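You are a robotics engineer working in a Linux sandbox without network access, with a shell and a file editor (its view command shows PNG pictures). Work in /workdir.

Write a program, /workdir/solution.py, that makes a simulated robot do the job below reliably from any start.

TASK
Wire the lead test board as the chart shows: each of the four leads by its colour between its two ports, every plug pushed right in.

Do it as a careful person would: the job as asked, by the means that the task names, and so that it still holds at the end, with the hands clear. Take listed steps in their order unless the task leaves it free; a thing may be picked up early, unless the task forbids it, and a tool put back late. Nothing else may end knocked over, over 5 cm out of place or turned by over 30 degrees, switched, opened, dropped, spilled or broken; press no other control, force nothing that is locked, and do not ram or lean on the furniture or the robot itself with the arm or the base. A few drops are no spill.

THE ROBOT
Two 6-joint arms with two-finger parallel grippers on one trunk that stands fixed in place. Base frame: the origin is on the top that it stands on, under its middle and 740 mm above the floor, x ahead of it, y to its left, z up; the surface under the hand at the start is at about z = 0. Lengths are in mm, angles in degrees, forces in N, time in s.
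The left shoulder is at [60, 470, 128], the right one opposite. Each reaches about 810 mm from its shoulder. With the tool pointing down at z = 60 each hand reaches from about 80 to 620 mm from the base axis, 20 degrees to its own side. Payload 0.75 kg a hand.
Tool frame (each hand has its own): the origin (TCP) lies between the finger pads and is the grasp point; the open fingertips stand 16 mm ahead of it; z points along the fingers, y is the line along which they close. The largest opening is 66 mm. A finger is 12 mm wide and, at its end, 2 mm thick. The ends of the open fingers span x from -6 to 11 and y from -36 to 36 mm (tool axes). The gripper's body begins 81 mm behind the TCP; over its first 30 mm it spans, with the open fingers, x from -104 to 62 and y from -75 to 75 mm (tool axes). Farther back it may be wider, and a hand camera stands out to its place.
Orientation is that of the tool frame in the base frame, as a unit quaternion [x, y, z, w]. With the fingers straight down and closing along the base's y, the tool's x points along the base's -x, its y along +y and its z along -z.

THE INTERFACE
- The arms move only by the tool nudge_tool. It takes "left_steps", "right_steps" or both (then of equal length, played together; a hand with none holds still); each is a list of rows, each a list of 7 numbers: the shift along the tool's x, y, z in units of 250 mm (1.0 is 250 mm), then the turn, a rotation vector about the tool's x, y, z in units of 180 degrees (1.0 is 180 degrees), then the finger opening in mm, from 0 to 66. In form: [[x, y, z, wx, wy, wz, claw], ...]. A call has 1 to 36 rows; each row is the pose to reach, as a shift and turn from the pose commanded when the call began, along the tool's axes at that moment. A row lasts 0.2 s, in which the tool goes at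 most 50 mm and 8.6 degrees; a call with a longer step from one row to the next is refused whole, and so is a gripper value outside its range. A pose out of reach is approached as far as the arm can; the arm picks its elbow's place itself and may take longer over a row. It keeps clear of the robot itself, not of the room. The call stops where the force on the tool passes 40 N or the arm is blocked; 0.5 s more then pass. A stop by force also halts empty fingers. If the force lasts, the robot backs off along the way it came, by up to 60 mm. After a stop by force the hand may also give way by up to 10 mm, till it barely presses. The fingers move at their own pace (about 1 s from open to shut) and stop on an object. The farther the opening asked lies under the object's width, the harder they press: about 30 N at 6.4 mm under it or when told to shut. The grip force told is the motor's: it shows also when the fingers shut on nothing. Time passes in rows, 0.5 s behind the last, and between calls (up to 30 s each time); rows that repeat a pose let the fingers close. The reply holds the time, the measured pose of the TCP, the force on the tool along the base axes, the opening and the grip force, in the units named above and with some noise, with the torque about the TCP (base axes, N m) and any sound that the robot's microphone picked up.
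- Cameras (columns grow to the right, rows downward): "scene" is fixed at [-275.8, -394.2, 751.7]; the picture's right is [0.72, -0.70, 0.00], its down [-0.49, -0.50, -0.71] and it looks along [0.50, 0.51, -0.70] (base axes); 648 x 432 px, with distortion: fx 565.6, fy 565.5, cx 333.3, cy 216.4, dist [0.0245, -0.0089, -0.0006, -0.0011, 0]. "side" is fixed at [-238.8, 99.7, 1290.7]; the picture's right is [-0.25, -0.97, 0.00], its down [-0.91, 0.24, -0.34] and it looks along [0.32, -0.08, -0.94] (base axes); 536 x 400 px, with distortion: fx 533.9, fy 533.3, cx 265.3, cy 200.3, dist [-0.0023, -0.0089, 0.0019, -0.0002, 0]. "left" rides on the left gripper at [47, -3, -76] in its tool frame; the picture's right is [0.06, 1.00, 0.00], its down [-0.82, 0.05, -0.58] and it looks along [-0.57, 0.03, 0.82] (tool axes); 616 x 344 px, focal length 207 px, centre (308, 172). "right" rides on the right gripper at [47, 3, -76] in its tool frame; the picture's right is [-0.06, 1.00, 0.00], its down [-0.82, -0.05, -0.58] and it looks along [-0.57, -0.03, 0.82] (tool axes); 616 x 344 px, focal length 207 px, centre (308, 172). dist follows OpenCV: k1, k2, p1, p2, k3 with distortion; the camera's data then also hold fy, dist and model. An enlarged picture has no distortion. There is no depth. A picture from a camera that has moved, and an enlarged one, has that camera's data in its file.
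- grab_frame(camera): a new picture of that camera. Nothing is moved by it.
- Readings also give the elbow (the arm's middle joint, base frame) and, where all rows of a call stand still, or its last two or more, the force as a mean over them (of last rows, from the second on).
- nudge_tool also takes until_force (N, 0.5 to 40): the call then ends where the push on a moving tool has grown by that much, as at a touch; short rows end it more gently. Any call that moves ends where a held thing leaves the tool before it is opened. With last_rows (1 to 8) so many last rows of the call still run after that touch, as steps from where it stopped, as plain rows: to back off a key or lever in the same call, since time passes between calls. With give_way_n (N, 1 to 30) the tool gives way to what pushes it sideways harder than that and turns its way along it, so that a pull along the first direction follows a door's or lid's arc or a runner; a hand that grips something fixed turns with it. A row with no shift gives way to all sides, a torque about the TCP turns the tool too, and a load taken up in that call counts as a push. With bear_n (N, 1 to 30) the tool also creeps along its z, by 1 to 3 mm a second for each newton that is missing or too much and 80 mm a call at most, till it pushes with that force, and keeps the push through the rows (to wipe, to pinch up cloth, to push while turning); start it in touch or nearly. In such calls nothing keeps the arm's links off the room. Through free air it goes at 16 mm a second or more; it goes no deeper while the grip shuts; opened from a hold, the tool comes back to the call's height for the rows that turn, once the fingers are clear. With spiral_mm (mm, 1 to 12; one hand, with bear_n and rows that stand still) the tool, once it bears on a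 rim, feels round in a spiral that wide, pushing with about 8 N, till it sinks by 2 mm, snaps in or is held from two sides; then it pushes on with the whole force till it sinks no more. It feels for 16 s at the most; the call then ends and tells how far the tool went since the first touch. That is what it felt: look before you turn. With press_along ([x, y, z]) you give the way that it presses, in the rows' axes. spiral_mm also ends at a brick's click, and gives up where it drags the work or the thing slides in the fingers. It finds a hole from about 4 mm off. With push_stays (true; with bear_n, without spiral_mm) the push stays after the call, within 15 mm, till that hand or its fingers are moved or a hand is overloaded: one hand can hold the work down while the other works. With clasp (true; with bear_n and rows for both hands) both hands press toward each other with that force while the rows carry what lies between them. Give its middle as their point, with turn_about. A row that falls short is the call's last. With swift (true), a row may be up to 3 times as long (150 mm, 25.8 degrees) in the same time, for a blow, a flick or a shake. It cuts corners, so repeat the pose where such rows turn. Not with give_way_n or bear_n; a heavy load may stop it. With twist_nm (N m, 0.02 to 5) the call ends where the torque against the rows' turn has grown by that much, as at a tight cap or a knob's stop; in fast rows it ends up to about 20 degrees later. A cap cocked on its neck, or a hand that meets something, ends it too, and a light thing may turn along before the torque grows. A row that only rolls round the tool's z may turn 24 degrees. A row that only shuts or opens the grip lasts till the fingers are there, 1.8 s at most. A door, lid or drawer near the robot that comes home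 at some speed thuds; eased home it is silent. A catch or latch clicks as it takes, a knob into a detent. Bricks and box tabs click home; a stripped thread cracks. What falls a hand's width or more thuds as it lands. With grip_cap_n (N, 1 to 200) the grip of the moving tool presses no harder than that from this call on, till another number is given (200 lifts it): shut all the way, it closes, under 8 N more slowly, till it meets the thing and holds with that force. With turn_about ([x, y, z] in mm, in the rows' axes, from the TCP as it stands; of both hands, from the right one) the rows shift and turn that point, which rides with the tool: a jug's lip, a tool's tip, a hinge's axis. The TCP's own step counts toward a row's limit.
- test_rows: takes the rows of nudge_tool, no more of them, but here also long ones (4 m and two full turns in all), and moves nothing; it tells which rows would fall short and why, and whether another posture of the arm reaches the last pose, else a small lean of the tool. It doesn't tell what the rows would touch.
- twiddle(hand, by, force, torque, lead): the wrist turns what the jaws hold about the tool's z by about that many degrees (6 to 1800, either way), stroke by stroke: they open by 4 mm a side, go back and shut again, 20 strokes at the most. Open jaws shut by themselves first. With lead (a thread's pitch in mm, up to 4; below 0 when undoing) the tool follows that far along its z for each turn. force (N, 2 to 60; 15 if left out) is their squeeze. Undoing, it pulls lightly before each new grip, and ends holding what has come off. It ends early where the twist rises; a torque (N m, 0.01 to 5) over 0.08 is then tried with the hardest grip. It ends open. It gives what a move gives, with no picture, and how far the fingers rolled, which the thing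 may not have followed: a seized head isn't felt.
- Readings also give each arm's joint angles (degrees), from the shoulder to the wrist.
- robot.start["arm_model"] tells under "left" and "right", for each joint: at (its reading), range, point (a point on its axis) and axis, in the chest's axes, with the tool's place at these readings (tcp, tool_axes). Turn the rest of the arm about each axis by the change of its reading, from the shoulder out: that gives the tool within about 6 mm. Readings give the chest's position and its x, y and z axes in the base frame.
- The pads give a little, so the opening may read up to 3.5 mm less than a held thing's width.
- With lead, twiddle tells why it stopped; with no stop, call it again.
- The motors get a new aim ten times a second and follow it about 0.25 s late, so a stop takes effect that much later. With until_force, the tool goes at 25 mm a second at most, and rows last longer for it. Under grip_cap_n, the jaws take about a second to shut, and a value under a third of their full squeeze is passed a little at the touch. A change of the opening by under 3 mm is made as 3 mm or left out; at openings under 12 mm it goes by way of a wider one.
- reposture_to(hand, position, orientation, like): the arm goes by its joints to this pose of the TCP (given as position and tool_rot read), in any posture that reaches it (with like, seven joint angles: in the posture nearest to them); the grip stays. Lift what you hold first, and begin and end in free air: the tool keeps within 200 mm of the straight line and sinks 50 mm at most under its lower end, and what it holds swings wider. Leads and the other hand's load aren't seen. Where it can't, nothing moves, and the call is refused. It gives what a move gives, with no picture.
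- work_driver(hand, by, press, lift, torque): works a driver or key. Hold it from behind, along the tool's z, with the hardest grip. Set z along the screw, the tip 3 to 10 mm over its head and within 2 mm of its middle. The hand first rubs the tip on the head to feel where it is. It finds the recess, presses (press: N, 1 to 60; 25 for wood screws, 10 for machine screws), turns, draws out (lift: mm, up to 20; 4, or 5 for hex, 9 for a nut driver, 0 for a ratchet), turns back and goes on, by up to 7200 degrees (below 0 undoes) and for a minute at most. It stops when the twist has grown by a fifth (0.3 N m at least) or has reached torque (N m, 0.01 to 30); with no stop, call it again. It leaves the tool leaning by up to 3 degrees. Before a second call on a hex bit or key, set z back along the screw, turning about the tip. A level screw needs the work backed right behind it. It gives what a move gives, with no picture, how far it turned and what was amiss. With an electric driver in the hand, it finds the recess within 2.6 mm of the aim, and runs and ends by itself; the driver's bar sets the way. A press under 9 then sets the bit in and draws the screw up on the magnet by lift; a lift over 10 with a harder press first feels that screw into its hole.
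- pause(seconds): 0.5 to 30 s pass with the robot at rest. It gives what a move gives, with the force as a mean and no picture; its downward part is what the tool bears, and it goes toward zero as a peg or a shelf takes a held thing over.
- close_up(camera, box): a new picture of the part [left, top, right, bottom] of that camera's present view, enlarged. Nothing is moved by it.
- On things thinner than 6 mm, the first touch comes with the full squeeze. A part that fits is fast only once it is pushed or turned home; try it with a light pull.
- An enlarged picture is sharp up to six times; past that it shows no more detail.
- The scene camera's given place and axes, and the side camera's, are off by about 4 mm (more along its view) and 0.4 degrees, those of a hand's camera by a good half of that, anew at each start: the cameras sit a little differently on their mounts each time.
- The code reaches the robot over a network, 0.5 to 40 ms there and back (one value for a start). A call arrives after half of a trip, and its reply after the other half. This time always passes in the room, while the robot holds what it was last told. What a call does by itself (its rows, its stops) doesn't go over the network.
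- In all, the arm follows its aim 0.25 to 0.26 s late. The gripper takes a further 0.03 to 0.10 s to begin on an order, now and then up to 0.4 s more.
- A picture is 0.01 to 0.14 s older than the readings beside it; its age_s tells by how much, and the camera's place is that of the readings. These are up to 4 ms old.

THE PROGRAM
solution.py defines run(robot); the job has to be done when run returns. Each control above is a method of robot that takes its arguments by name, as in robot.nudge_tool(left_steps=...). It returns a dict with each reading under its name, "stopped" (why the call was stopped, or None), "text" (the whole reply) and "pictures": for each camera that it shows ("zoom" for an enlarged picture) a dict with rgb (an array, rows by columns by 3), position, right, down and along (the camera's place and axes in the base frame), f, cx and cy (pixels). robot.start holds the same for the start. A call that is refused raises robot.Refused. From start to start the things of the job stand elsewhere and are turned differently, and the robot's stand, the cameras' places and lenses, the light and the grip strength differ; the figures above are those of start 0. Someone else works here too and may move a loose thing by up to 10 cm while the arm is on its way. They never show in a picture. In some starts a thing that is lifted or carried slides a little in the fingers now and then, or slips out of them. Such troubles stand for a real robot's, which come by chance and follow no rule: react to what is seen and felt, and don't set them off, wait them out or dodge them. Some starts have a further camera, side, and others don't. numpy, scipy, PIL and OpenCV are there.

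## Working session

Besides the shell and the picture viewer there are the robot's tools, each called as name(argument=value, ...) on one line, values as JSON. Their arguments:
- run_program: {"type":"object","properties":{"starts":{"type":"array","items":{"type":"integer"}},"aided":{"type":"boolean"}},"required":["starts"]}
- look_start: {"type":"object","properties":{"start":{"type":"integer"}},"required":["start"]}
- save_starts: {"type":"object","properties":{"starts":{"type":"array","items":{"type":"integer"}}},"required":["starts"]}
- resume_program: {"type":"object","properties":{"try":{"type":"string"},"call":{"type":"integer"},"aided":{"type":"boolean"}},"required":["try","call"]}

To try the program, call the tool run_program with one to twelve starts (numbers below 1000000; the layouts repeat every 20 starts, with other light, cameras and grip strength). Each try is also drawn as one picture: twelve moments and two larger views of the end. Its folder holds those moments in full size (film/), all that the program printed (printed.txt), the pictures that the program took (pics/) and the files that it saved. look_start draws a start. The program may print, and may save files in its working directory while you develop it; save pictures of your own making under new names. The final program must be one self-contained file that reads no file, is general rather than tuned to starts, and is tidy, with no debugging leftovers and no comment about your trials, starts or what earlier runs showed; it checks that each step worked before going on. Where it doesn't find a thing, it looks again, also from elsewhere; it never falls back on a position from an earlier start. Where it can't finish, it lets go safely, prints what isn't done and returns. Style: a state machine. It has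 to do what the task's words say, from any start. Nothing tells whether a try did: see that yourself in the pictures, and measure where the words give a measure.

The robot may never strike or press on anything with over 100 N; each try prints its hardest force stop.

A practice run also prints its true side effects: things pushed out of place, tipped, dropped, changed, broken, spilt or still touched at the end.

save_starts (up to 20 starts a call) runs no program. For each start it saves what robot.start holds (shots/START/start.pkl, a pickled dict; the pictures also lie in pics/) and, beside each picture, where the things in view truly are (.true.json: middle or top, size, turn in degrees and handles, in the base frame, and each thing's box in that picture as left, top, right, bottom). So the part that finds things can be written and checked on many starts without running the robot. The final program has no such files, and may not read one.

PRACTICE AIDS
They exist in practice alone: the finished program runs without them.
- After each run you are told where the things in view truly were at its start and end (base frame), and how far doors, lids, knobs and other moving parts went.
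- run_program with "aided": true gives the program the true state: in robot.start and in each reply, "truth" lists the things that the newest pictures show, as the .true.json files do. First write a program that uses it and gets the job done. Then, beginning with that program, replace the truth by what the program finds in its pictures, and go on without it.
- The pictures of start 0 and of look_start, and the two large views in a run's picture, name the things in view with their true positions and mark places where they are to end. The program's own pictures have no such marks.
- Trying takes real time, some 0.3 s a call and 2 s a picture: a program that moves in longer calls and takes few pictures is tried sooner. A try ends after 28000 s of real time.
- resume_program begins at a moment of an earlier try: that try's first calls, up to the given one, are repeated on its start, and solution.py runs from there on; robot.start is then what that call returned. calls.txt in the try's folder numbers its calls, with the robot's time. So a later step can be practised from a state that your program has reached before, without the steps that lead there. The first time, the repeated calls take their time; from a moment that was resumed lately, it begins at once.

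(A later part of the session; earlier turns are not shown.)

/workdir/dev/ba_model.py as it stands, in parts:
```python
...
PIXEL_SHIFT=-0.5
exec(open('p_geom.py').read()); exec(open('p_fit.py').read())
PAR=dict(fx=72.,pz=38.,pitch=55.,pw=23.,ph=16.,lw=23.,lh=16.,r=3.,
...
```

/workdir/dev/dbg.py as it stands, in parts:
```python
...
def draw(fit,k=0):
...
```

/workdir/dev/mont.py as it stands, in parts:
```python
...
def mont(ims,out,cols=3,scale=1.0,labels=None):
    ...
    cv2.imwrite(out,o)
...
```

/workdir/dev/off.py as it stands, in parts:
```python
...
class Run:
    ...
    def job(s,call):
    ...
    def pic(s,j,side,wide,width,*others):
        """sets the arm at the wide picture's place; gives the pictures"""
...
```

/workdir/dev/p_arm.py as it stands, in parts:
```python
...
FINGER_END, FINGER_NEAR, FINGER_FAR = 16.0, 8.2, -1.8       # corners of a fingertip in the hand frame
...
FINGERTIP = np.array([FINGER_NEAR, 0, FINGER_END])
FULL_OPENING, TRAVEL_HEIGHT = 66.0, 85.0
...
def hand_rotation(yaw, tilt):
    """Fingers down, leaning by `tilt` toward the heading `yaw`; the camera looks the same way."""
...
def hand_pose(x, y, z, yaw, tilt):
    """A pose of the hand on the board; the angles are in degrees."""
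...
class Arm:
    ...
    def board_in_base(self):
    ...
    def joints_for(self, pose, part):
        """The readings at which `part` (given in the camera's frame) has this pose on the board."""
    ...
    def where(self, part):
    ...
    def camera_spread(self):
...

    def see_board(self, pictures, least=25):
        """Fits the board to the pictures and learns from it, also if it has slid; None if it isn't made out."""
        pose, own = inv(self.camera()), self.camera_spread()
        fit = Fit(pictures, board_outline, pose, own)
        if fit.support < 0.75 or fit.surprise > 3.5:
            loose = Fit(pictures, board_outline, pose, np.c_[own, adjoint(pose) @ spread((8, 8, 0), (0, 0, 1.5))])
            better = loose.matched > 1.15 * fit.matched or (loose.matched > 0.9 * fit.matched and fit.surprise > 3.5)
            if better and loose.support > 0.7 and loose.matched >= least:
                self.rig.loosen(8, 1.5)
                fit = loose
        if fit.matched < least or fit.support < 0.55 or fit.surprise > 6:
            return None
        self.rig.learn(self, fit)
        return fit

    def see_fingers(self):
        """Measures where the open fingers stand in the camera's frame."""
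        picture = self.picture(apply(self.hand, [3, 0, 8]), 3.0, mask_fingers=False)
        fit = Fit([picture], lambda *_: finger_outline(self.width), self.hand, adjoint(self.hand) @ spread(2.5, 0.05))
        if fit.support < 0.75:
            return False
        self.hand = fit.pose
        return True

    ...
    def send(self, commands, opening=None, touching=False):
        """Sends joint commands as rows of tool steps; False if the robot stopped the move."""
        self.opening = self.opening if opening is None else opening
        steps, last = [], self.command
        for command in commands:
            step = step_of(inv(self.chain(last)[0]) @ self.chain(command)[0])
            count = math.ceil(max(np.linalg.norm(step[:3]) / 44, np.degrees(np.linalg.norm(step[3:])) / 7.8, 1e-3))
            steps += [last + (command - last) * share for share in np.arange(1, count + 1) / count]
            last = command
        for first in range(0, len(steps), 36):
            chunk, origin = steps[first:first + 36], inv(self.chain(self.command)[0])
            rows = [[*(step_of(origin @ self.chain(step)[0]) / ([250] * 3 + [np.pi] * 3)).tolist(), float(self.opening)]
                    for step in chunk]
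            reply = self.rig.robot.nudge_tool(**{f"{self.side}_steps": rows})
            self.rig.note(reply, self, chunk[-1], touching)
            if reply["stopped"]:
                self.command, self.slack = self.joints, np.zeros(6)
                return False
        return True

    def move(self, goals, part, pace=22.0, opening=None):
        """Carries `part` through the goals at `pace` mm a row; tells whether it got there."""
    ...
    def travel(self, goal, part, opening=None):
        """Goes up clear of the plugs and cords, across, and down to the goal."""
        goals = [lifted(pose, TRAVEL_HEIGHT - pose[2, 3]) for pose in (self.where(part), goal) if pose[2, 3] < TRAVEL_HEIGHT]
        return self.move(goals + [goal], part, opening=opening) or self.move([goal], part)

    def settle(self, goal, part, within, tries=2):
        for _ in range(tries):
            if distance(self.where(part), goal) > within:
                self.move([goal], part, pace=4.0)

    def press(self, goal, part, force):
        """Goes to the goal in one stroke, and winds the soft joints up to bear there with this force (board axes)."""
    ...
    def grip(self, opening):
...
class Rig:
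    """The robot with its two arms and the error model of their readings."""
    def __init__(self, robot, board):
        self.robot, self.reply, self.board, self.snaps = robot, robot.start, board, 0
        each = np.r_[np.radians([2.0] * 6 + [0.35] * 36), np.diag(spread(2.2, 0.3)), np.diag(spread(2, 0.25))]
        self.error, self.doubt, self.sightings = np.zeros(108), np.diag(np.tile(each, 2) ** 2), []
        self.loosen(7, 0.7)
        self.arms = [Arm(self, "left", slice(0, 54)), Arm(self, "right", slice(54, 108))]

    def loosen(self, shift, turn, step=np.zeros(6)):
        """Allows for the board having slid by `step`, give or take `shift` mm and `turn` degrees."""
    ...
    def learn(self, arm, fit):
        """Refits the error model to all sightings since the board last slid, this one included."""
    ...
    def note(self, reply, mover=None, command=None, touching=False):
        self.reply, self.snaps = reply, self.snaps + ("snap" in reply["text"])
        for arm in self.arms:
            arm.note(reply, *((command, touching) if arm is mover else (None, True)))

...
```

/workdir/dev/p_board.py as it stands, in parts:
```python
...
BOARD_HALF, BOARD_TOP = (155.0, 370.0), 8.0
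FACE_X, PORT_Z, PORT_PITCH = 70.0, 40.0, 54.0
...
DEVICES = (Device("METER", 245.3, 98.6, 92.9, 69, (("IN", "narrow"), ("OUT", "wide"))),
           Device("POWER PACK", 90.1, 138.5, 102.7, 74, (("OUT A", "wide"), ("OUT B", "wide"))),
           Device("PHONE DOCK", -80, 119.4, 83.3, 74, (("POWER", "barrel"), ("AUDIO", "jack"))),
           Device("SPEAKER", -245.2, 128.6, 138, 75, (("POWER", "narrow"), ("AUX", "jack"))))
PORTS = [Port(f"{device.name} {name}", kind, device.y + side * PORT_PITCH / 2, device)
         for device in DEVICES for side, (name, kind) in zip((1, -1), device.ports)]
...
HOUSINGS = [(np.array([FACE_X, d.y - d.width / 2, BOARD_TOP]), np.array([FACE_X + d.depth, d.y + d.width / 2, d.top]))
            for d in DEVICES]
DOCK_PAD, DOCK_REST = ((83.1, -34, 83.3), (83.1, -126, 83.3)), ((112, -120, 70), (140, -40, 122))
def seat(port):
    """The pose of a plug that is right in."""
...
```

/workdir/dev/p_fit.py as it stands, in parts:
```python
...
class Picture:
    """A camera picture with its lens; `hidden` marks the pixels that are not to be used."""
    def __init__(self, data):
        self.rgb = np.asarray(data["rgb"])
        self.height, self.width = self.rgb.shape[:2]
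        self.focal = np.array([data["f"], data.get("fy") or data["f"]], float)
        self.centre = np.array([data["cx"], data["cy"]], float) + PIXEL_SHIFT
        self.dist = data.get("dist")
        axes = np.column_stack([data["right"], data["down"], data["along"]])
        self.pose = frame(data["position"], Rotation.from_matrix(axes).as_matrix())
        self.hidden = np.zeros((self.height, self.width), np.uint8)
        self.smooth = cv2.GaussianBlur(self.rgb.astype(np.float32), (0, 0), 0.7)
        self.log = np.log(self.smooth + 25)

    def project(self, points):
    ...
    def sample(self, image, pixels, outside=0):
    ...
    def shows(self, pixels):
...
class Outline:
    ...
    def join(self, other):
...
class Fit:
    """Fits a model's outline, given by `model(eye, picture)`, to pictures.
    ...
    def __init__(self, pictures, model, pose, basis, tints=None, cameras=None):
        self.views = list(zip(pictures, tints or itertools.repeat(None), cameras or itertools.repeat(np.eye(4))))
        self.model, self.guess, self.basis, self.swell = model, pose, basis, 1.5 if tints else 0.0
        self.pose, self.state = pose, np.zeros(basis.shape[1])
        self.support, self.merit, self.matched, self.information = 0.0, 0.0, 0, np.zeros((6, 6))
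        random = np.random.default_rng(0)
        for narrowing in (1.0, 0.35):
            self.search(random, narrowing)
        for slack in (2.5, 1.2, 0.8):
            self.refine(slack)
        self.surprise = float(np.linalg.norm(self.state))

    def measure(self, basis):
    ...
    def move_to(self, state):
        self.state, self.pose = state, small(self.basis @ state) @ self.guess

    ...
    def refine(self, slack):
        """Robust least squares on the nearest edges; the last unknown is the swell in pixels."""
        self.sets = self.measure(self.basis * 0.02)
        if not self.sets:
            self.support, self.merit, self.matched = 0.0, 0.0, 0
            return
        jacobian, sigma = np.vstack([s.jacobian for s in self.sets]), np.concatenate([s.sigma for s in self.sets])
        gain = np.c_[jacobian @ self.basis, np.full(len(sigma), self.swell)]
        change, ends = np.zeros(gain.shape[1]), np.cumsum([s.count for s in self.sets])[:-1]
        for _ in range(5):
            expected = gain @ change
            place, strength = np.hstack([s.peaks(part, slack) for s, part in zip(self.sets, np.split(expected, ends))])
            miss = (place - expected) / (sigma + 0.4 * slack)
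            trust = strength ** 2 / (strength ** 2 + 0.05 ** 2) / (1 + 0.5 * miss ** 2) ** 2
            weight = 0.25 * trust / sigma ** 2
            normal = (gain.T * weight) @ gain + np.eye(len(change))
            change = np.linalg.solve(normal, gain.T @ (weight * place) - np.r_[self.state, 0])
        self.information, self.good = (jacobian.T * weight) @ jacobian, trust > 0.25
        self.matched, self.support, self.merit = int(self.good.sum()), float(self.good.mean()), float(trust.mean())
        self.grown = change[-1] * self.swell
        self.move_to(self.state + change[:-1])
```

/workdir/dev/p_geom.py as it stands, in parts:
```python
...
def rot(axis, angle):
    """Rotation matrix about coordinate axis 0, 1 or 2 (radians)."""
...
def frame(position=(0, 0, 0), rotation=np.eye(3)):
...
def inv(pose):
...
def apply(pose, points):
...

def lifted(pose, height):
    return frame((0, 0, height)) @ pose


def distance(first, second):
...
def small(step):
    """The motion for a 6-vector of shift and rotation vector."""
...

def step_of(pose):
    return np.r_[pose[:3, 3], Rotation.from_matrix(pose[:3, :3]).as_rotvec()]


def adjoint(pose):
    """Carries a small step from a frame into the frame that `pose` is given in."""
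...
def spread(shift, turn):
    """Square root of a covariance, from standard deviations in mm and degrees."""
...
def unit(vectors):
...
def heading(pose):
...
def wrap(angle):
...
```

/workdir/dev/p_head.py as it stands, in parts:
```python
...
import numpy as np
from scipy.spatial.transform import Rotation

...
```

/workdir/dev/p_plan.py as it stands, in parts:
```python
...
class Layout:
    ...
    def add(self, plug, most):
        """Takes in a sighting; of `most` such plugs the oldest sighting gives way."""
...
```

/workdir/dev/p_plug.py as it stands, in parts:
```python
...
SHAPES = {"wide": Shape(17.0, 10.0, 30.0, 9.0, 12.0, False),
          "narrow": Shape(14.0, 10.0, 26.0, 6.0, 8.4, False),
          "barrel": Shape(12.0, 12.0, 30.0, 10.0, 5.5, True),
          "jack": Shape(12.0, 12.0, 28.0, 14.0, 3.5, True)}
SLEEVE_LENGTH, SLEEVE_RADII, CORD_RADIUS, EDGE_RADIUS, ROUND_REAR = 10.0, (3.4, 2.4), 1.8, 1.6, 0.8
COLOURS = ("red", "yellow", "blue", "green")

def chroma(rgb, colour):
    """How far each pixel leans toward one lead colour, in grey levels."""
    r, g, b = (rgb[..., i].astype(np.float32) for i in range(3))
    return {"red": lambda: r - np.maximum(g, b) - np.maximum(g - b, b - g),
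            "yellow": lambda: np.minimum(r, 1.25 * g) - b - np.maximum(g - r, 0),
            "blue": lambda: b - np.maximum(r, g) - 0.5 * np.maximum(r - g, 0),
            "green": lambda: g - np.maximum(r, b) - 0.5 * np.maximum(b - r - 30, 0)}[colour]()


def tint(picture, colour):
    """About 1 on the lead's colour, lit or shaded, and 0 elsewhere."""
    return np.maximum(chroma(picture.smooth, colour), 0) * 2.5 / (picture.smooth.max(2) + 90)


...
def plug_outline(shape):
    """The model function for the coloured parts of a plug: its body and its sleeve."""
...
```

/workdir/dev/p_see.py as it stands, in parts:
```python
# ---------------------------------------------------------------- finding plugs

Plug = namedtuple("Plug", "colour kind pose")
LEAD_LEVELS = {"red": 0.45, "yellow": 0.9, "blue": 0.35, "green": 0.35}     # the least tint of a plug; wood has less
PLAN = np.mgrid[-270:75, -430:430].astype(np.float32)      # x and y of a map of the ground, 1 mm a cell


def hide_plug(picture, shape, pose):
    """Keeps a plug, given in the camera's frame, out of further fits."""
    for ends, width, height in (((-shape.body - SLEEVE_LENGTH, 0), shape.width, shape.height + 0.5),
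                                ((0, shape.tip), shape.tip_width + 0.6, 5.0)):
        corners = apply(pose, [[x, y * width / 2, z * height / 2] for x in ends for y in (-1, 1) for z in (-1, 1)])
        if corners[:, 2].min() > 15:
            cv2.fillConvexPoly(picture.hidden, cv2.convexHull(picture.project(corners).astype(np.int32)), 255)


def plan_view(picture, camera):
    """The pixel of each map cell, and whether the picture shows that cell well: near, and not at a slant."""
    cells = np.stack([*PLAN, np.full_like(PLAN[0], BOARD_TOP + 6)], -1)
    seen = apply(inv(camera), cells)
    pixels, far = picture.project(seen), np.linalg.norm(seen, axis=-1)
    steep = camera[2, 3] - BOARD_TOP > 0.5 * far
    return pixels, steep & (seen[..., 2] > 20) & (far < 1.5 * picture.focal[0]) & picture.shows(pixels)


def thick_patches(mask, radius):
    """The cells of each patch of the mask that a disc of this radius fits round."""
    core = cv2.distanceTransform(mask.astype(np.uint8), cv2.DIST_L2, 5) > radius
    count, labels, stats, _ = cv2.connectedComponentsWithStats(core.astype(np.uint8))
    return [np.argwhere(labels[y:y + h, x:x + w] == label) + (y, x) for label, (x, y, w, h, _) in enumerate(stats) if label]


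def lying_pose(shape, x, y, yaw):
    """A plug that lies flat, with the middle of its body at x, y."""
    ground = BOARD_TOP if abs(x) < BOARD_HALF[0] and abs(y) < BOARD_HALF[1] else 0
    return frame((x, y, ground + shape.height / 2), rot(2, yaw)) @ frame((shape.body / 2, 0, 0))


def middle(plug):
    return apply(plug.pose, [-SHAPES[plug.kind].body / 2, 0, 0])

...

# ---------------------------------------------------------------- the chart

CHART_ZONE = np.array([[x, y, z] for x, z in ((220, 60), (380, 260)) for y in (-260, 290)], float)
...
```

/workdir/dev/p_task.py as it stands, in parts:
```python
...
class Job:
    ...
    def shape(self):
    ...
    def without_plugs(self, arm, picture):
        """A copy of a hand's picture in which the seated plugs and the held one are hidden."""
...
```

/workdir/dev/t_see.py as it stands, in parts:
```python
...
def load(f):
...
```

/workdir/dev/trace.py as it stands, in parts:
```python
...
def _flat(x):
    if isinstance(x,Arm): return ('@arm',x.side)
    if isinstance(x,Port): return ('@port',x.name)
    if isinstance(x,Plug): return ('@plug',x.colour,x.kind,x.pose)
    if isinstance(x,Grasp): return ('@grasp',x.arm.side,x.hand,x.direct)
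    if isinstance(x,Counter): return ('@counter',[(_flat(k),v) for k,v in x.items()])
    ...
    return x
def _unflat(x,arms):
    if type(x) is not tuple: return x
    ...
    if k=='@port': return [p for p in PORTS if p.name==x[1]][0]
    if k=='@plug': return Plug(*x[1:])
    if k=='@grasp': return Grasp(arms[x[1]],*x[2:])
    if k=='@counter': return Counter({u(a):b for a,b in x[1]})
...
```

```bash
cd /workdir/dev; python - <<'E'
s=open('p_head.py').read()
s=s.replace("from scipy.spatial.transform import Rotation","from scipy.linalg import expm\nfrom scipy.spatial.transform import Rotation")
open('p_head.py','w').write(s)
s=open('p_geom.py').read()
s=s.replace('''def step_of(pose):''','''def screw(step):
    """Like `small`, but a turn about a far point stays a turn about that point however large it is."""
    x, y, z, a, b, c = step
    return expm(np.array([[0, -c, b, x], [c, 0, -a, y], [-b, a, 0, z], [0, 0, 0, 0]]))


def step_of(pose):''')
s=s.replace('''def lifted(pose, height):''','''def rolled(pose, degrees):
    return pose @ frame(rotation=rot(0, math.radians(degrees)))


def lifted(pose, height):''')
open('p_geom.py','w').write(s)
s=open('p_fit.py').read()
s=s.replace("state, small(self.basis @ state) @ self.guess","state, screw(self.basis @ state) @ self.guess")
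s=s.replace("        self.grown = change[-1] * self.swell\n","")
s=s.replace('''        self.support, self.merit, self.matched, self.information = 0.0, 0.0, 0, np.zeros((6, 6))
        random''','''        self.good, self.merit, self.information = np.zeros(0, bool), 0.0, np.zeros((6, 6))
        random''')
s=s.replace('''        self.surprise = float(np.linalg.norm(self.state))
''','''        self.matched, self.surprise = int(self.good.sum()), float(np.linalg.norm(self.state))
        self.support = self.matched / max(len(self.good), 1)
''')
s=s.replace("            self.support, self.merit, self.matched = 0.0, 0.0, 0\n","            self.good, self.merit = np.zeros(0, bool), 0.0\n")
s=s.replace('''        self.information, self.good = (jacobian.T * weight) @ jacobian, trust > 0.25
        self.matched, self.support, self.merit = int(self.good.sum()), float(self.good.mean()), float(trust.mean())
''','''        self.information, self.good, self.merit = (jacobian.T * weight) @ jacobian, trust > 0.25, float(trust.mean())
''')
s=s.replace('''        self.log = np.log(self.smooth + 25)
''','''        self.log, self.tints = np.log(self.smooth + 25), {}
''')
open('p_fit.py','w').write(s)
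s=open('p_plug.py').read()
s=s.replace('''    return np.maximum(chroma(picture.smooth, colour), 0) * 2.5 / (picture.smooth.max(2) + 90)
''','''    if colour not in picture.tints:
        picture.tints[colour] = np.maximum(chroma(picture.smooth, colour), 0) * 2.5 / (picture.smooth.max(2) + 90)
    return picture.tints[colour]
''')
s=s.replace("SLEEVE_LENGTH, SLEEVE_RADII, CORD_RADIUS, EDGE_RADIUS, ROUND_REAR = 10.0, (3.4, 2.4), 1.8, 1.6, 0.8","SLEEVE_LENGTH, SLEEVE_RADII, EDGE_RADIUS, ROUND_REAR = 10.0, (3.4, 2.4), 1.6, 0.8")
s=s.replace('''def chroma(rgb''','''def girth(shape, roll):
    """How wide a plug is between the fingers if it is rolled by so many degrees."""
    sides = np.array([shape.width, shape.height]) - 2 * EDGE_RADIUS
    return shape.width if shape.round else sides @ np.abs(rot(0, math.radians(roll))[1, 1:]) + 2 * EDGE_RADIUS


def upright(pose):
    """The same axis, rolled so that z points up as far as it can."""
    along = pose[:3, 0]
    across = unit(np.cross([0, 0, 1], along))
    return frame(pose[:3, 3], np.column_stack([along, across, np.cross(along, across)]))


def roll_of(pose):
    """Degrees, up to a quarter turn either way, by which a plug is rolled; its two broad faces are alike."""
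    return (math.degrees(math.atan2(pose[2, 1], pose[2, 2])) + 90) % 180 - 90


def chroma(rgb''')
open('p_plug.py','w').write(s)

s=open('p_see.py').read()
b=s.index('# ---------------------------------------------------------------- the chart')
s='''# ---------------------------------------------------------------- finding plugs

Plug = namedtuple("Plug", "colour kind pose merit")
View = namedtuple("View", "picture camera")                # the camera's pose is on the board
LEAD_LEVELS = {"red": 0.45, "yellow": 0.9, "blue": 0.35, "green": 0.35}     # the least tint of a plug; wood has less
PLAN = np.mgrid[-280:75, -450:450].astype(np.float32)      # x and y of a map of the ground, 1 mm a cell
FLAT_DOUBT, LOOSE_DOUBT = ((3, 3, 1), (5, 2, 14), 1), ((3, 3, 2), (14, 10, 12), 6)      # shifts, turns, along the sight


def hide_plug(picture, shape, pose):
    """Keeps a plug, given in the camera's frame, out of further fits."""
    for ends, width, height in (((-shape.body - SLEEVE_LENGTH, 0), shape.width, shape.height + 0.5),
                                ((0, shape.tip), shape.tip_width + 0.6, 5.0)):
        corners = apply(pose, [[x, y * width / 2, z * height / 2] for x in ends for y in (-1, 1) for z in (-1, 1)])
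        if corners[:, 2].min() > 15:
            cv2.fillConvexPoly(picture.hidden, cv2.convexHull(picture.project(corners).astype(np.int32)), 255)


def plan_view(view):
    """The pixel of each map cell, and whether the picture shows that cell well: near, and not at a slant."""
    picture, camera = view
    seen = apply(inv(camera), np.stack([*PLAN, np.full_like(PLAN[0], BOARD_TOP + 6)], -1))
    pixels, far = picture.project(seen), np.linalg.norm(seen, axis=-1)
    steep = camera[2, 3] - BOARD_TOP > 0.45 * far
    return pixels, steep & (seen[..., 2] > 20) & (far < 1.3 * picture.focal[0]) & picture.shows(pixels)


def cells_of(points):
    cells = np.rint(np.atleast_2d(points)[:, :2] - PLAN[:, 0, 0]).astype(int)
    return tuple(np.clip(cells, 0, np.array(PLAN[0].shape) - 1).T)


def thick_patches(mask, radius):
    """The cells of each patch of the mask that a disc of this radius fits round."""
    core = cv2.distanceTransform(mask.astype(np.uint8), cv2.DIST_L2, 5) > radius
    _, labels, stats, _ = cv2.connectedComponentsWithStats(core.astype(np.uint8))
    return [np.argwhere(labels[y:y + h, x:x + w] == label) + (y, x)
            for label, (x, y, w, h, _) in enumerate(stats) if label]


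def plug_places(mask):
    """Places (x, y, heading) where a map of one lead's colour has something thicker than a cord."""
    places = []
    for cells in thick_patches(mask, 3.8):
        if 30 < len(cells) < 1500:
            along = np.linalg.eigh(np.cov(cells.T))[1][:, 1]
            places.append((*(cells.mean(0) + PLAN[:, 0, 0]), math.atan2(along[1], along[0])))
    return places


def ground(points, margin=0):
    """The height of the board or the table under each point."""
    return BOARD_TOP * (np.abs(np.asarray(points)[..., :2]) < np.add(BOARD_HALF, margin)).all(-1)


def lying_pose(shape, x, y, yaw, roll=0):
    """A plug that lies on the ground, with the middle of its body at x, y."""
    height = ground((x, y)) + girth(shape, 90 - roll) / 2
    return rolled(frame((x, y, height), rot(2, yaw)), roll) @ frame((shape.body / 2, 0, 0))


def middle(plug):
    return apply(plug.pose, [-SHAPES[plug.kind].body / 2, 0, 0])


def apart(first, second):
    return np.linalg.norm(middle(first) - middle(second))


def body_spread(shape, pose, shift, turn):
    """A spread about the middle of the plug's body, along its axes, as steps in the frame that `pose` is given in."""
    return adjoint(pose @ frame((-shape.body / 2, 0, 0))) @ spread(shift, turn)


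def fit_plug(views, colour, shape, pose, basis):
    pictures, cameras = zip(*views)
    return Fit(pictures, plug_outline(shape), pose, basis, [tint(picture, colour) for picture in pictures], cameras)


def try_plug(views, colour, kind, pose, doubt):
    """Fits one kind of plug near this pose. The merit also asks for a coloured body and sleeve, and a bare tip."""
    shape, (picture, camera) = SHAPES[kind], views[-1]
    for narrowing in (1, 0.35):
        sight = np.r_[doubt[2] * unit(camera[:3, 3] - pose[:3, 3]), 0, 0, 0]
        fit = fit_plug(views, colour, shape, pose, narrowing * np.c_[body_spread(shape, pose, *doubt[:2]), sight])
        pose = fit.pose
    pixels = picture.project(apply(inv(camera) @ pose, [[x, 0, 0] for x in (-shape.body - 8, -shape.body / 2, 6)]))[None]
    sleeve, body, tip = picture.sample(tint(picture, colour), pixels)[0] / LEAD_LEVELS[colour]
    shown = picture.shows(pixels)[0, :2].all()
    plug = Plug(colour, kind, rolled(upright(pose), 0 if shape.round else roll_of(pose)),
                shown * (fit.merit + 0.1 * np.clip(sleeve - tip, -1, 1) - 0.3 * (body < 0.8)))
    flat = lying_pose(shape, *middle(plug)[:2], heading(pose))
    off = step_of(inv(flat) @ plug.pose)
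    if off[2] < 2.5 and np.linalg.norm(off[3:]) < math.radians(7):
        return plug._replace(pose=flat, merit=plug.merit - 0.03 * max(0, -off[2] - 3))
    return plug


def best_plug(views, colour, guesses, doubt):
    """The best fit from these guesses, each a kind and a pose."""
    return max((try_plug(views, colour, *guess, doubt) for guess in guesses), key=lambda plug: plug.merit)


def guesses_at(place, kinds, turns=(0, 180), rolls=(0,)):
    return [(kind, lying_pose(SHAPES[kind], *place[:2], place[2] + math.radians(turn), roll))
            for kind in sorted(set(kinds)) for turn in turns for roll in ((0,) if SHAPES[kind].round else rolls)]


def measure_plug(views, plug, kinds):
    """Measures a plug from several sides; the worse it fits, the more kinds and ways of lying are tried."""
    place = (*middle(plug)[:2], heading(plug.pose))
    rounds = ([(plug.kind, plug.pose)], guesses_at(place, kinds), guesses_at(place, kinds, rolls=(-50, 50, 90)),
              guesses_at(place, kinds, turns=(45, 90, 135, 225, 270, 315), rolls=(0, 90)))
    best = best_plug(views, plug.colour, rounds[0], FLAT_DOUBT)
    for guesses, enough in zip(rounds, (0.85, 0.82, 0.78, 0.68)):
        if best.merit < enough:
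            best = max(best, best_plug(views, plug.colour, guesses, LOOSE_DOUBT), key=lambda plug: plug.merit)
    return best


'''+s[b:]
open('p_see.py','w').write(s)
E
cat > t_odd.py <<'E'
exec(open('off.py').read())
r=Run('016'); ims=[]
def pl(p): return f'{p.kind} {middle(p).round(1)} yaw {np.degrees(heading(p.pose)):.0f} pitch {np.degrees(np.arcsin(p.pose[2,0])):.0f} roll {roll_of(p.pose):.0f} m {p.merit:.2f}'
for calls,side,colour,kinds,w in [((181,184),'left','blue',['wide','narrow'],39),((99,),'left','blue',['wide','narrow'],36),((234,),'left','blue',['wide','narrow'],39),((474,),'left','yellow',['wide','barrel'],39),((585,),'right','red',['wide','narrow'],39),((721,),'left','red',['wide','narrow'],39),((130,),'left','blue',['wide','narrow'],36),((31,),'right','green',['jack'],34),((387,),'left','yellow',['wide','barrel'],34)]:
    j=r.job(calls[0]) ; j.held=None; views=[]
    for c in calls:
        if c not in r.map: c=min(r.map,key=lambda k:abs(k-c)+(k>c)*.1); 
        if 'zoom' in r.map[c]: c-=1
        arm,ps=r.pic(j,side,c,w,c+1); arm.see_board([j.without_plugs(arm,ps[0])]); views.append(View(ps[1],arm.camera()))
    px,shown=plan_view(views[-1]); places=plug_places(views[-1].picture.sample(tint(views[-1].picture,colour),px)*shown>LEAD_LEVELS[colour])
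    for place in places:
        t=time.process_time(); a=best_plug(views[-1:],colour,guesses_at(place,kinds),FLAT_DOUBT); t1=time.process_time(); b=measure_plug(views,a,kinds)
        print(calls,colour,'|',pl(a),'|',pl(b),f'cpu {t1-t:.1f} {time.process_time()-t1:.1f}')
        ims.append(draw(fit_plug(views,colour,SHAPES[b.kind],b.pose,spread(.01,.001)),len(views)-1))
mont(ims,'/workdir/v/a.png',3,.66)
E
python t_odd.py
```

```text
Traceback (most recent call last):
  File "/workdir/dev/t_odd.py", line 5, in <module>
    j=r.job(calls[0]) ; j.held=None; views=[]
  File "<string>", line 15, in job
  File "<string>", line 31, in restore
  File "<string>", line 16, in _unflat
TypeError: Plug.__new__() missing 1 required positional argument: 'merit'
```

```bash
cd /workdir/dev; sed -i "s/return ('@plug',x.colour,x.kind,x.pose)/return ('@plug',*x)/; s/if k=='@plug': return Plug(\*x\[1:\])/if k=='@plug': return Plug(*(x[1:]+(0.8,))[:4])/" trace.py; sed -i "s/if isinstance(x,Grasp): return ('@grasp',x.arm.side,x.hand,x.direct)/if isinstance(x,Grasp): return ('@grasp',x.arm.side,*x[1:])/; s/return Grasp(arms\[x\[1\]\],\*x\[2:\])/return Grasp(arms[x[1]],*(x[2:]+(0,0,0))[:len(Grasp._fields)-1])/" trace.py; python t_odd.py
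```

```text
(181, 184) blue | wide [-42.8  57.9  13. ] yaw -47 pitch 0 roll 0 m 0.99 | wide [-43.5  58.4  13. ] yaw -47 pitch 0 roll 0 m 0.93 cpu 0.7 0.3
(99,) blue | narrow [-32.8  67.9  13. ] yaw -90 pitch 0 roll 0 m 0.66 | narrow [-32.8  68.1  13. ] yaw -90 pitch 0 roll 0 m 0.66 cpu 1.2 10.2
(99,) blue | narrow [10.4 67.3 13. ] yaw -90 pitch 0 roll 0 m 0.81 | narrow [10.8 65.6 13. ] yaw -90 pitch 0 roll 0 m 0.83 cpu 1.1 0.5
(234,) blue | wide [42.9 38.1 13. ] yaw 38 pitch 0 roll 0 m 0.96 | wide [42.9 38.1 13. ] yaw 38 pitch 0 roll 0 m 0.95 cpu 1.2 0.3
(474,) yellow | wide [-135.5   68.6   13. ] yaw -71 pitch 0 roll 0 m 1.00 | wide [-135.5   68.6   13. ] yaw -71 pitch 0 roll 0 m 1.00 cpu 1.2 0.3
(585,) red | wide [-152.1  -63.2   13. ] yaw 150 pitch 0 roll 0 m 0.98 | wide [-152.1  -63.2   13. ] yaw 150 pitch 0 roll 0 m 0.98 cpu 1.2 0.3
(721,) red | wide [ 36.2 109.6  13. ] yaw 130 pitch 0 roll 0 m 0.52 | wide [ 34.7 111.2  18.6] yaw -48 pitch -10 roll -48 m 0.90 cpu 1.2 4.7
(130,) blue | narrow [-56.2  61.2  13. ] yaw -105 pitch 0 roll 0 m 0.96 | narrow [-56.2  61.2  13. ] yaw -105 pitch 0 roll 0 m 0.96 cpu 1.1 0.3
(130,) blue | wide [-35.1  70.6  13. ] yaw 90 pitch 0 roll 0 m 0.81 | wide [-35.1  70.2  13. ] yaw 90 pitch 0 roll 0 m 0.82 cpu 1.2 1.5
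(31,) green | jack [-34.9 -68.   14. ] yaw -91 pitch 0 roll 0 m 0.70 | jack [-34.7 -68.3  14. ] yaw -91 pitch 0 roll 0 m 0.70 cpu 1.3 2.7
(31,) green | jack [  9.6 -69.   14. ] yaw 90 pitch 0 roll 0 m 0.99 | jack [  9.6 -69.   14. ] yaw 90 pitch 0 roll 0 m 0.99 cpu 0.7 0.2
(387,) yellow | wide [-131.4   70.5   13. ] yaw 90 pitch 0 roll 0 m 0.76 | wide [-131.2   70.9   13. ] yaw 89 pitch 0 roll 0 m 0.76 cpu 1.3 3.2
(387,) yellow | barrel [-87.7  71.1  14. ] yaw -90 pitch 0 roll 0 m 0.91 | barrel [-87.7  71.2  14. ] yaw -90 pitch 0 roll 0 m 0.91 cpu 1.2 0.2
```

View /workdir/v/a.png

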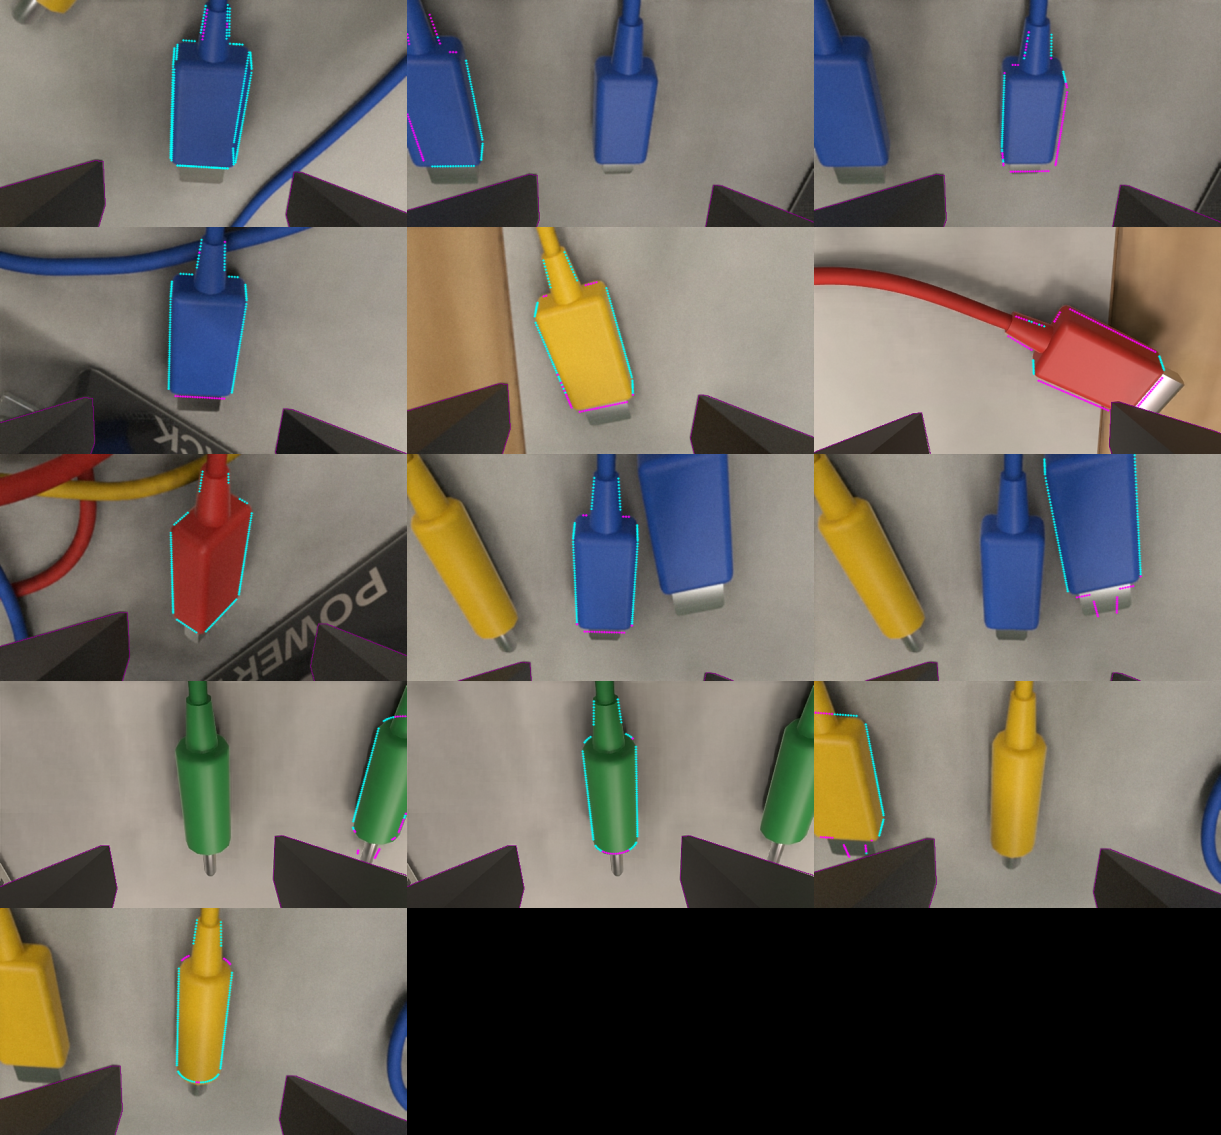

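```bash
cd /workdir/dev; python - <<'E'
s=open('p_see.py').read()
s=s.replace('''    shown = picture.shows(pixels)[0, :2].all()
    plug = Plug(colour, kind, rolled(upright(pose), 0 if shape.round else roll_of(pose)),
                shown * (fit.merit + 0.1 * np.clip(sleeve - tip, -1, 1) - 0.3 * (body < 0.8)))
''','''    merit = fit.merit + 0.1 * np.clip(sleeve - tip, -1, 1) - 0.3 * (body < 0.8) - 0.3 * np.sum(~picture.shows(pixels))
    plug = Plug(colour, kind, rolled(upright(pose), 0 if shape.round else roll_of(pose)), merit)
''')
s=s.replace('''            best = max(best, best_plug(views, plug.colour, guesses, LOOSE_DOUBT), key=lambda plug: plug.merit)
''','''            other = best_plug(views, plug.colour, guesses, LOOSE_DOUBT)
            best = other if other.merit > best.merit + 0.02 else best
''')
open('p_see.py','w').write(s)

s=open('p_arm.py').read()
s=s.replace('''            if reply["stopped"]:
                self.command, self.slack = self.joints, np.zeros(6)
                return False
''','''            if reply["stopped"]:
                self.command, self.slack = self.joints, np.zeros(6)
                return False
''')
s=s.replace('''        return self.move(goals + [goal], part, opening=opening) or self.move([goal], part)

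    def settle(self, goal, part, within, tries=2):
        for _ in range(tries):
            if distance(self.where(part), goal) > within:
                self.move([goal], part, pace=4.0)
''','''        arrived = self.move(goals + [goal], part, 22 if 6 < self.width < 22 else 32, opening)
        return arrived or (not self.rig.reply["stopped"] and self.move([goal], part))

    def lower(self, goal):
        """Brings the hand slowly down to the goal; False if something under the fingers keeps it above."""
        for allowance in (5.0, 2.5, 2.5):
            self.move([goal], self.hand, pace=3.5)
            here = self.where(self.hand)
            if self.rig.reply["stopped"] or here[2, 3] > goal[2, 3] + allowance:
                return False
            if distance(here, goal) < 1.6:
                break
        return True
''')
a=s.index('    def see_board('); b=s.index('    def see_fingers(')
s=s[:a]+'''    def see_board(self, pictures, least=25):
        """Fits the board to the pictures and learns from it, also if it has slid a little.

        Gives True if that worked, None if the pictures look away from it, and False if it isn't where it was.
        """
        pose, own = inv(self.camera()), self.camera_spread()
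        fit = Fit(pictures, board_outline, pose, own)
        if len(fit.good) < 2 * least:
            return None
        if fit.support < 0.75 or fit.surprise > 3.5:
            loose = Fit(pictures, board_outline, pose, np.c_[own, adjoint(pose) @ spread((8, 8, 0), (0, 0, 1.5))])
            if loose.matched > (0.9 if fit.surprise > 3.5 else 1.15) * fit.matched and loose.support > 0.7:
                self.rig.loosen(8, 1.5)
                fit = loose
        if fit.support < 0.55 or fit.surprise > 6:
            return False
        self.rig.learn(self, fit)
        return True

'''+s[b:]
open('p_arm.py','w').write(s)
E
cat > p_plan.py <<'E'
# ---------------------------------------------------------------- choosing poses for the hands

Grasp = namedtuple("Grasp", "arm hand width direct")    # direct: the plug can go on to its port in this grip
FINGER_BALLS = np.array([[FINGER_NEAR, 1, 15, 1], [FINGER_FAR, 1, 15, 1], [10, 8, -5, 3], [-8, 4, -5, 2],
                         [15, 18, -31, 4], [-15, 9, -30, 3], [24, 22, -55, 5], [-17, 20, -55, 5]])
BODY_BALLS = np.array([[8, 71, -85, 4.5], [-8, 71, -85, 4.5], [0, 63, -93, 13], [0, 40, -93, 13], [0, 15, -93, 13],
                       [-88, 12, -122, 17], [-60, 12, -122, 17], [-30, 12, -122, 17], [50, 10, -88, 18],
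                       [0, 0, -135, 42], [0, 0, -180, 42], [45, 0, -130, 25]])
CHART_BLOCK = ((190, -300, 0), (400, 320, 270))
MAST_RADIUS = 50.0
GRASP_SHIFTS, GRASP_ROOMS = (0, -5, 3), (12, 8, 18)     # along the body, and to spare between the fingers
IMPOSSIBLE = 100


def hand_balls(hand, opening):
    """The middles and radii of balls that fill out the hand at this pose."""
    half = np.vstack([FINGER_BALLS + [0, opening / 2, 0, 0], BODY_BALLS])
    balls = np.vstack([half, half * [1, -1, 1, 1]])
    return apply(hand, balls[:, :3]), balls[:, 3]


def gap_to_boxes(points, radii, boxes):
    low, high = np.array(boxes, float).transpose(1, 0, 2)[:, :, None]
    return (np.linalg.norm(np.maximum(np.maximum(low - points, points - high), 0), axis=-1) - radii).min()


def gap_to_plug(points, radii, plug):
    shape = SHAPES[plug.kind]
    box = (-shape.body, -shape.width / 2, -shape.height / 2), (shape.tip, shape.width / 2, shape.height / 2)
    return gap_to_boxes(apply(inv(plug.pose), points), radii, [box])


def gap_between(first, second):
    return (np.linalg.norm(first[0][:, None] - second[0], axis=-1) - first[1][:, None] - second[1]).min()


def gap_to_line(point, start, end):
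    share = np.clip((point - start) @ (end - start) / max((end - start) @ (end - start), 1), 0, 1)
    return np.linalg.norm(start + share * (end - start) - point)


def lift_needed(hand, opening):
    """How far the hand must rise from this pose to keep clear of the ground."""
    points, radii = hand_balls(hand, opening)
    return max(0.0, (ground(points, 3) + 0.8 + radii - points[:, 2]).max())


def grasp_pose(shape, tilt, roll=0, shift=0, reverse=False):
    """The hand in a plug's frame, with the fingertips nearly down to its underside; angles in degrees."""
    rotation = hand_rotation(0, math.radians(tilt))
    centre = rolled(frame((-shape.body / 2, 0, 0), rot(2, np.pi * reverse)), roll)
    return centre @ frame([shift - 6, 0, 1 - shape.height / 2] - rotation @ FINGERTIP, rotation)


def squared(shape, pose):
    """Where a plug, given in the hand's frame, comes to lie once the fingers have closed on it."""
    along = unit(pose[:3, 0] * [1, 0, 1])
    across = np.array([0, -np.sign(along[0]), 0])
    up = np.cross(along, across)
    twist = math.degrees(math.atan2(up @ pose[:3, 1], across @ pose[:3, 1]))
    centre = apply(pose, [-shape.body / 2, 0, 0]) * [1, 0, 1]
    square = frame(centre + along * shape.body / 2, np.column_stack([along, across, up]))
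    return square if shape.round else rolled(square, (twist + 90 * round(twist / 90)) / 2)


class Layout:
    """What is known of the things on the board, and the choices of pose that follow from it."""

    def __init__(self, arms):
        self.arms = arms
        self.seated = set()                     # ports
        self.lying, self.mistaken = [], []      # plugs, and sightings that a close look didn't bear out
        self.cords = {colour: np.zeros(PLAN[0].shape, bool) for colour in COLOURS}

    def forget(self, plug):
        self.lying = [other for other in self.lying if other.colour != plug.colour or apart(other, plug) > 12]

    def add(self, plug):
        """Takes in a sighting, unless a much better one or a mistaken one is known from that place."""
        known, mistaken = ([other.merit for other in plugs if other.colour == plug.colour and apart(other, plug) < 12]
                           for plugs in (self.lying, self.mistaken))
        if plug.merit > max([0.35, *(merit - 0.15 for merit in known), *(merit + 0.1 for merit in mistaken)]):
            self.forget(plug)
            self.lying.append(plug)

    def cover(self, pose, xs, ys, colours):
        """The share of a grid of places round a plug on which a cord or a plug of these colours was seen."""
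        cells = cells_of(apply(pose, [[x, y, 0] for x in xs for y in ys]))
        return np.any([self.cords[colour][cells] for colour in colours], axis=0).mean()

    def strain(self, arm, hand, opening, without=None):
        """How awkward this pose of a hand is: 0 if easy, IMPOSSIBLE or more if out of reach or in the way of a thing."""
        points, radii = hand_balls(hand, opening)
        plugs = [((28, port.y - 9, PORT_Z - 7), (FACE_X, port.y + 9, PORT_Z + 7)) for port in self.seated - {without}]
        mast = np.linalg.norm(apply(arm.board_in_base(), points)[:, :2], axis=1) - radii - MAST_RADIUS
        room = min(gap_to_boxes(points, radii, [*HOUSINGS, DOCK_REST, CHART_BLOCK, *plugs]), mast.min())
        margin = arm.margin(arm.joints_for(hand, arm.hand))
        return min(max(0, 20 - margin), 40) ** 2 / 40 + 0.8 * max(0, 7 - room) + IMPOSSIBLE * (margin < 1 or room < 2)

    def strain_at_port(self, arm, port, in_hand):
        return self.strain(arm, seat(port) @ inv(in_hand), SHAPES[port.kind].width)

    def choose_grasp(self, plug, port, misses=0, detour=7):
        """The easiest grasp of a lying plug. `detour` is the cost of having to set it down again."""
        shape, base, best, least = SHAPES[plug.kind], upright(plug.pose), None, IMPOSSIBLE
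        near = [other for other in self.lying if 12 < apart(other, plug) < 60 and other.merit > 0.6]
        for arm, reverse, shift, tilt, roll in itertools.product(
                self.arms, (False, True), GRASP_SHIFTS, (20, 14, 26, 6, 36, -4), (0, 7, -7, 14, -14, 23, -23)):
            twist = 0 if shape.round else roll_of(plug.pose) - (-roll if reverse else roll)
            askew, width = abs((twist + 45) % 90 - 45), girth(shape, twist)
            cost = 10 * reverse + 0.4 * abs(shift - GRASP_SHIFTS[misses % 3]) + 0.15 * abs(tilt - 20)
            cost += 0.15 * abs(roll) + 0.45 * askew
            if cost >= least:
                continue
            hand, opening = base @ grasp_pose(shape, tilt, roll, shift, reverse), width + GRASP_ROOMS[misses % 3]
            lift = lift_needed(hand, opening)
            hand = hand @ frame((0, 0, lift / hand[2, 2]))
            cost += 0.3 * lift ** 2 + max(self.strain(arm, lifted(hand, height), opening) for height in (0, 60))
            sides = [side * (width / 2 + gap) for side in (1, -1) for gap in (3, 5, 7)]
            cost += 20 * self.cover(upright(hand @ frame(FINGERTIP)), np.arange(-11, 2, 2), sides, COLOURS)
            cost += sum(2 * max(0, 3 - gap_to_plug(*hand_balls(hand, opening), other)) for other in near)
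            onward = IMPOSSIBLE
            if not reverse and abs(twist) < 7.5 and lift < 3.5:
                onward = self.strain_at_port(arm, port, squared(shape, inv(hand) @ plug.pose)) + 0.4 * askew
            if cost + min(onward, detour) < least:
                best, least = Grasp(arm, hand, width, onward < detour), cost + min(onward, detour)
        return best

    def choose_set_down(self, arm, plug, in_hand, port):
        """A free place for the held plug from which a hand can take it on to its port."""
        shape, usual = SHAPES[plug.kind], grasp_pose(SHAPES[plug.kind], 20)
        taker = min(self.arms, key=lambda taker: self.strain_at_port(taker, port, inv(usual)))
        others = [colour for colour in COLOURS if colour != plug.colour]
        here, behind = middle(plug)[:2], apply(plug.pose, [-100, 0, 0])[:2]
        plugs = [middle(other)[:2] for other in self.lying if other.merit > 0.6]
        best, least = None, IMPOSSIBLE
        for roll, x, y, yaw in itertools.product(
                (0, 20, -20, 45, -45), range(-120, 1, 20), range(-125, 126, 25), np.radians(range(-90, 91, 15))):
            turn = wrap(yaw - heading(plug.pose))
            cost = 0.5 * abs(roll) + 2 * abs(turn) + 0.01 * np.linalg.norm(here - (x, y))
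            if cost >= least:
                continue
            pose = lying_pose(shape, x, y, yaw, roll)
            rear = apply(pose, [-70, 0, 0])[:2]
            for other in plugs:
                cord = min(gap_to_line(other, rear, pose[:2, 3]), gap_to_line(other, rear, behind))
                cost += max(0, 60 - np.linalg.norm(other - (x, y))) + 0.2 * max(0, 30 - cord)
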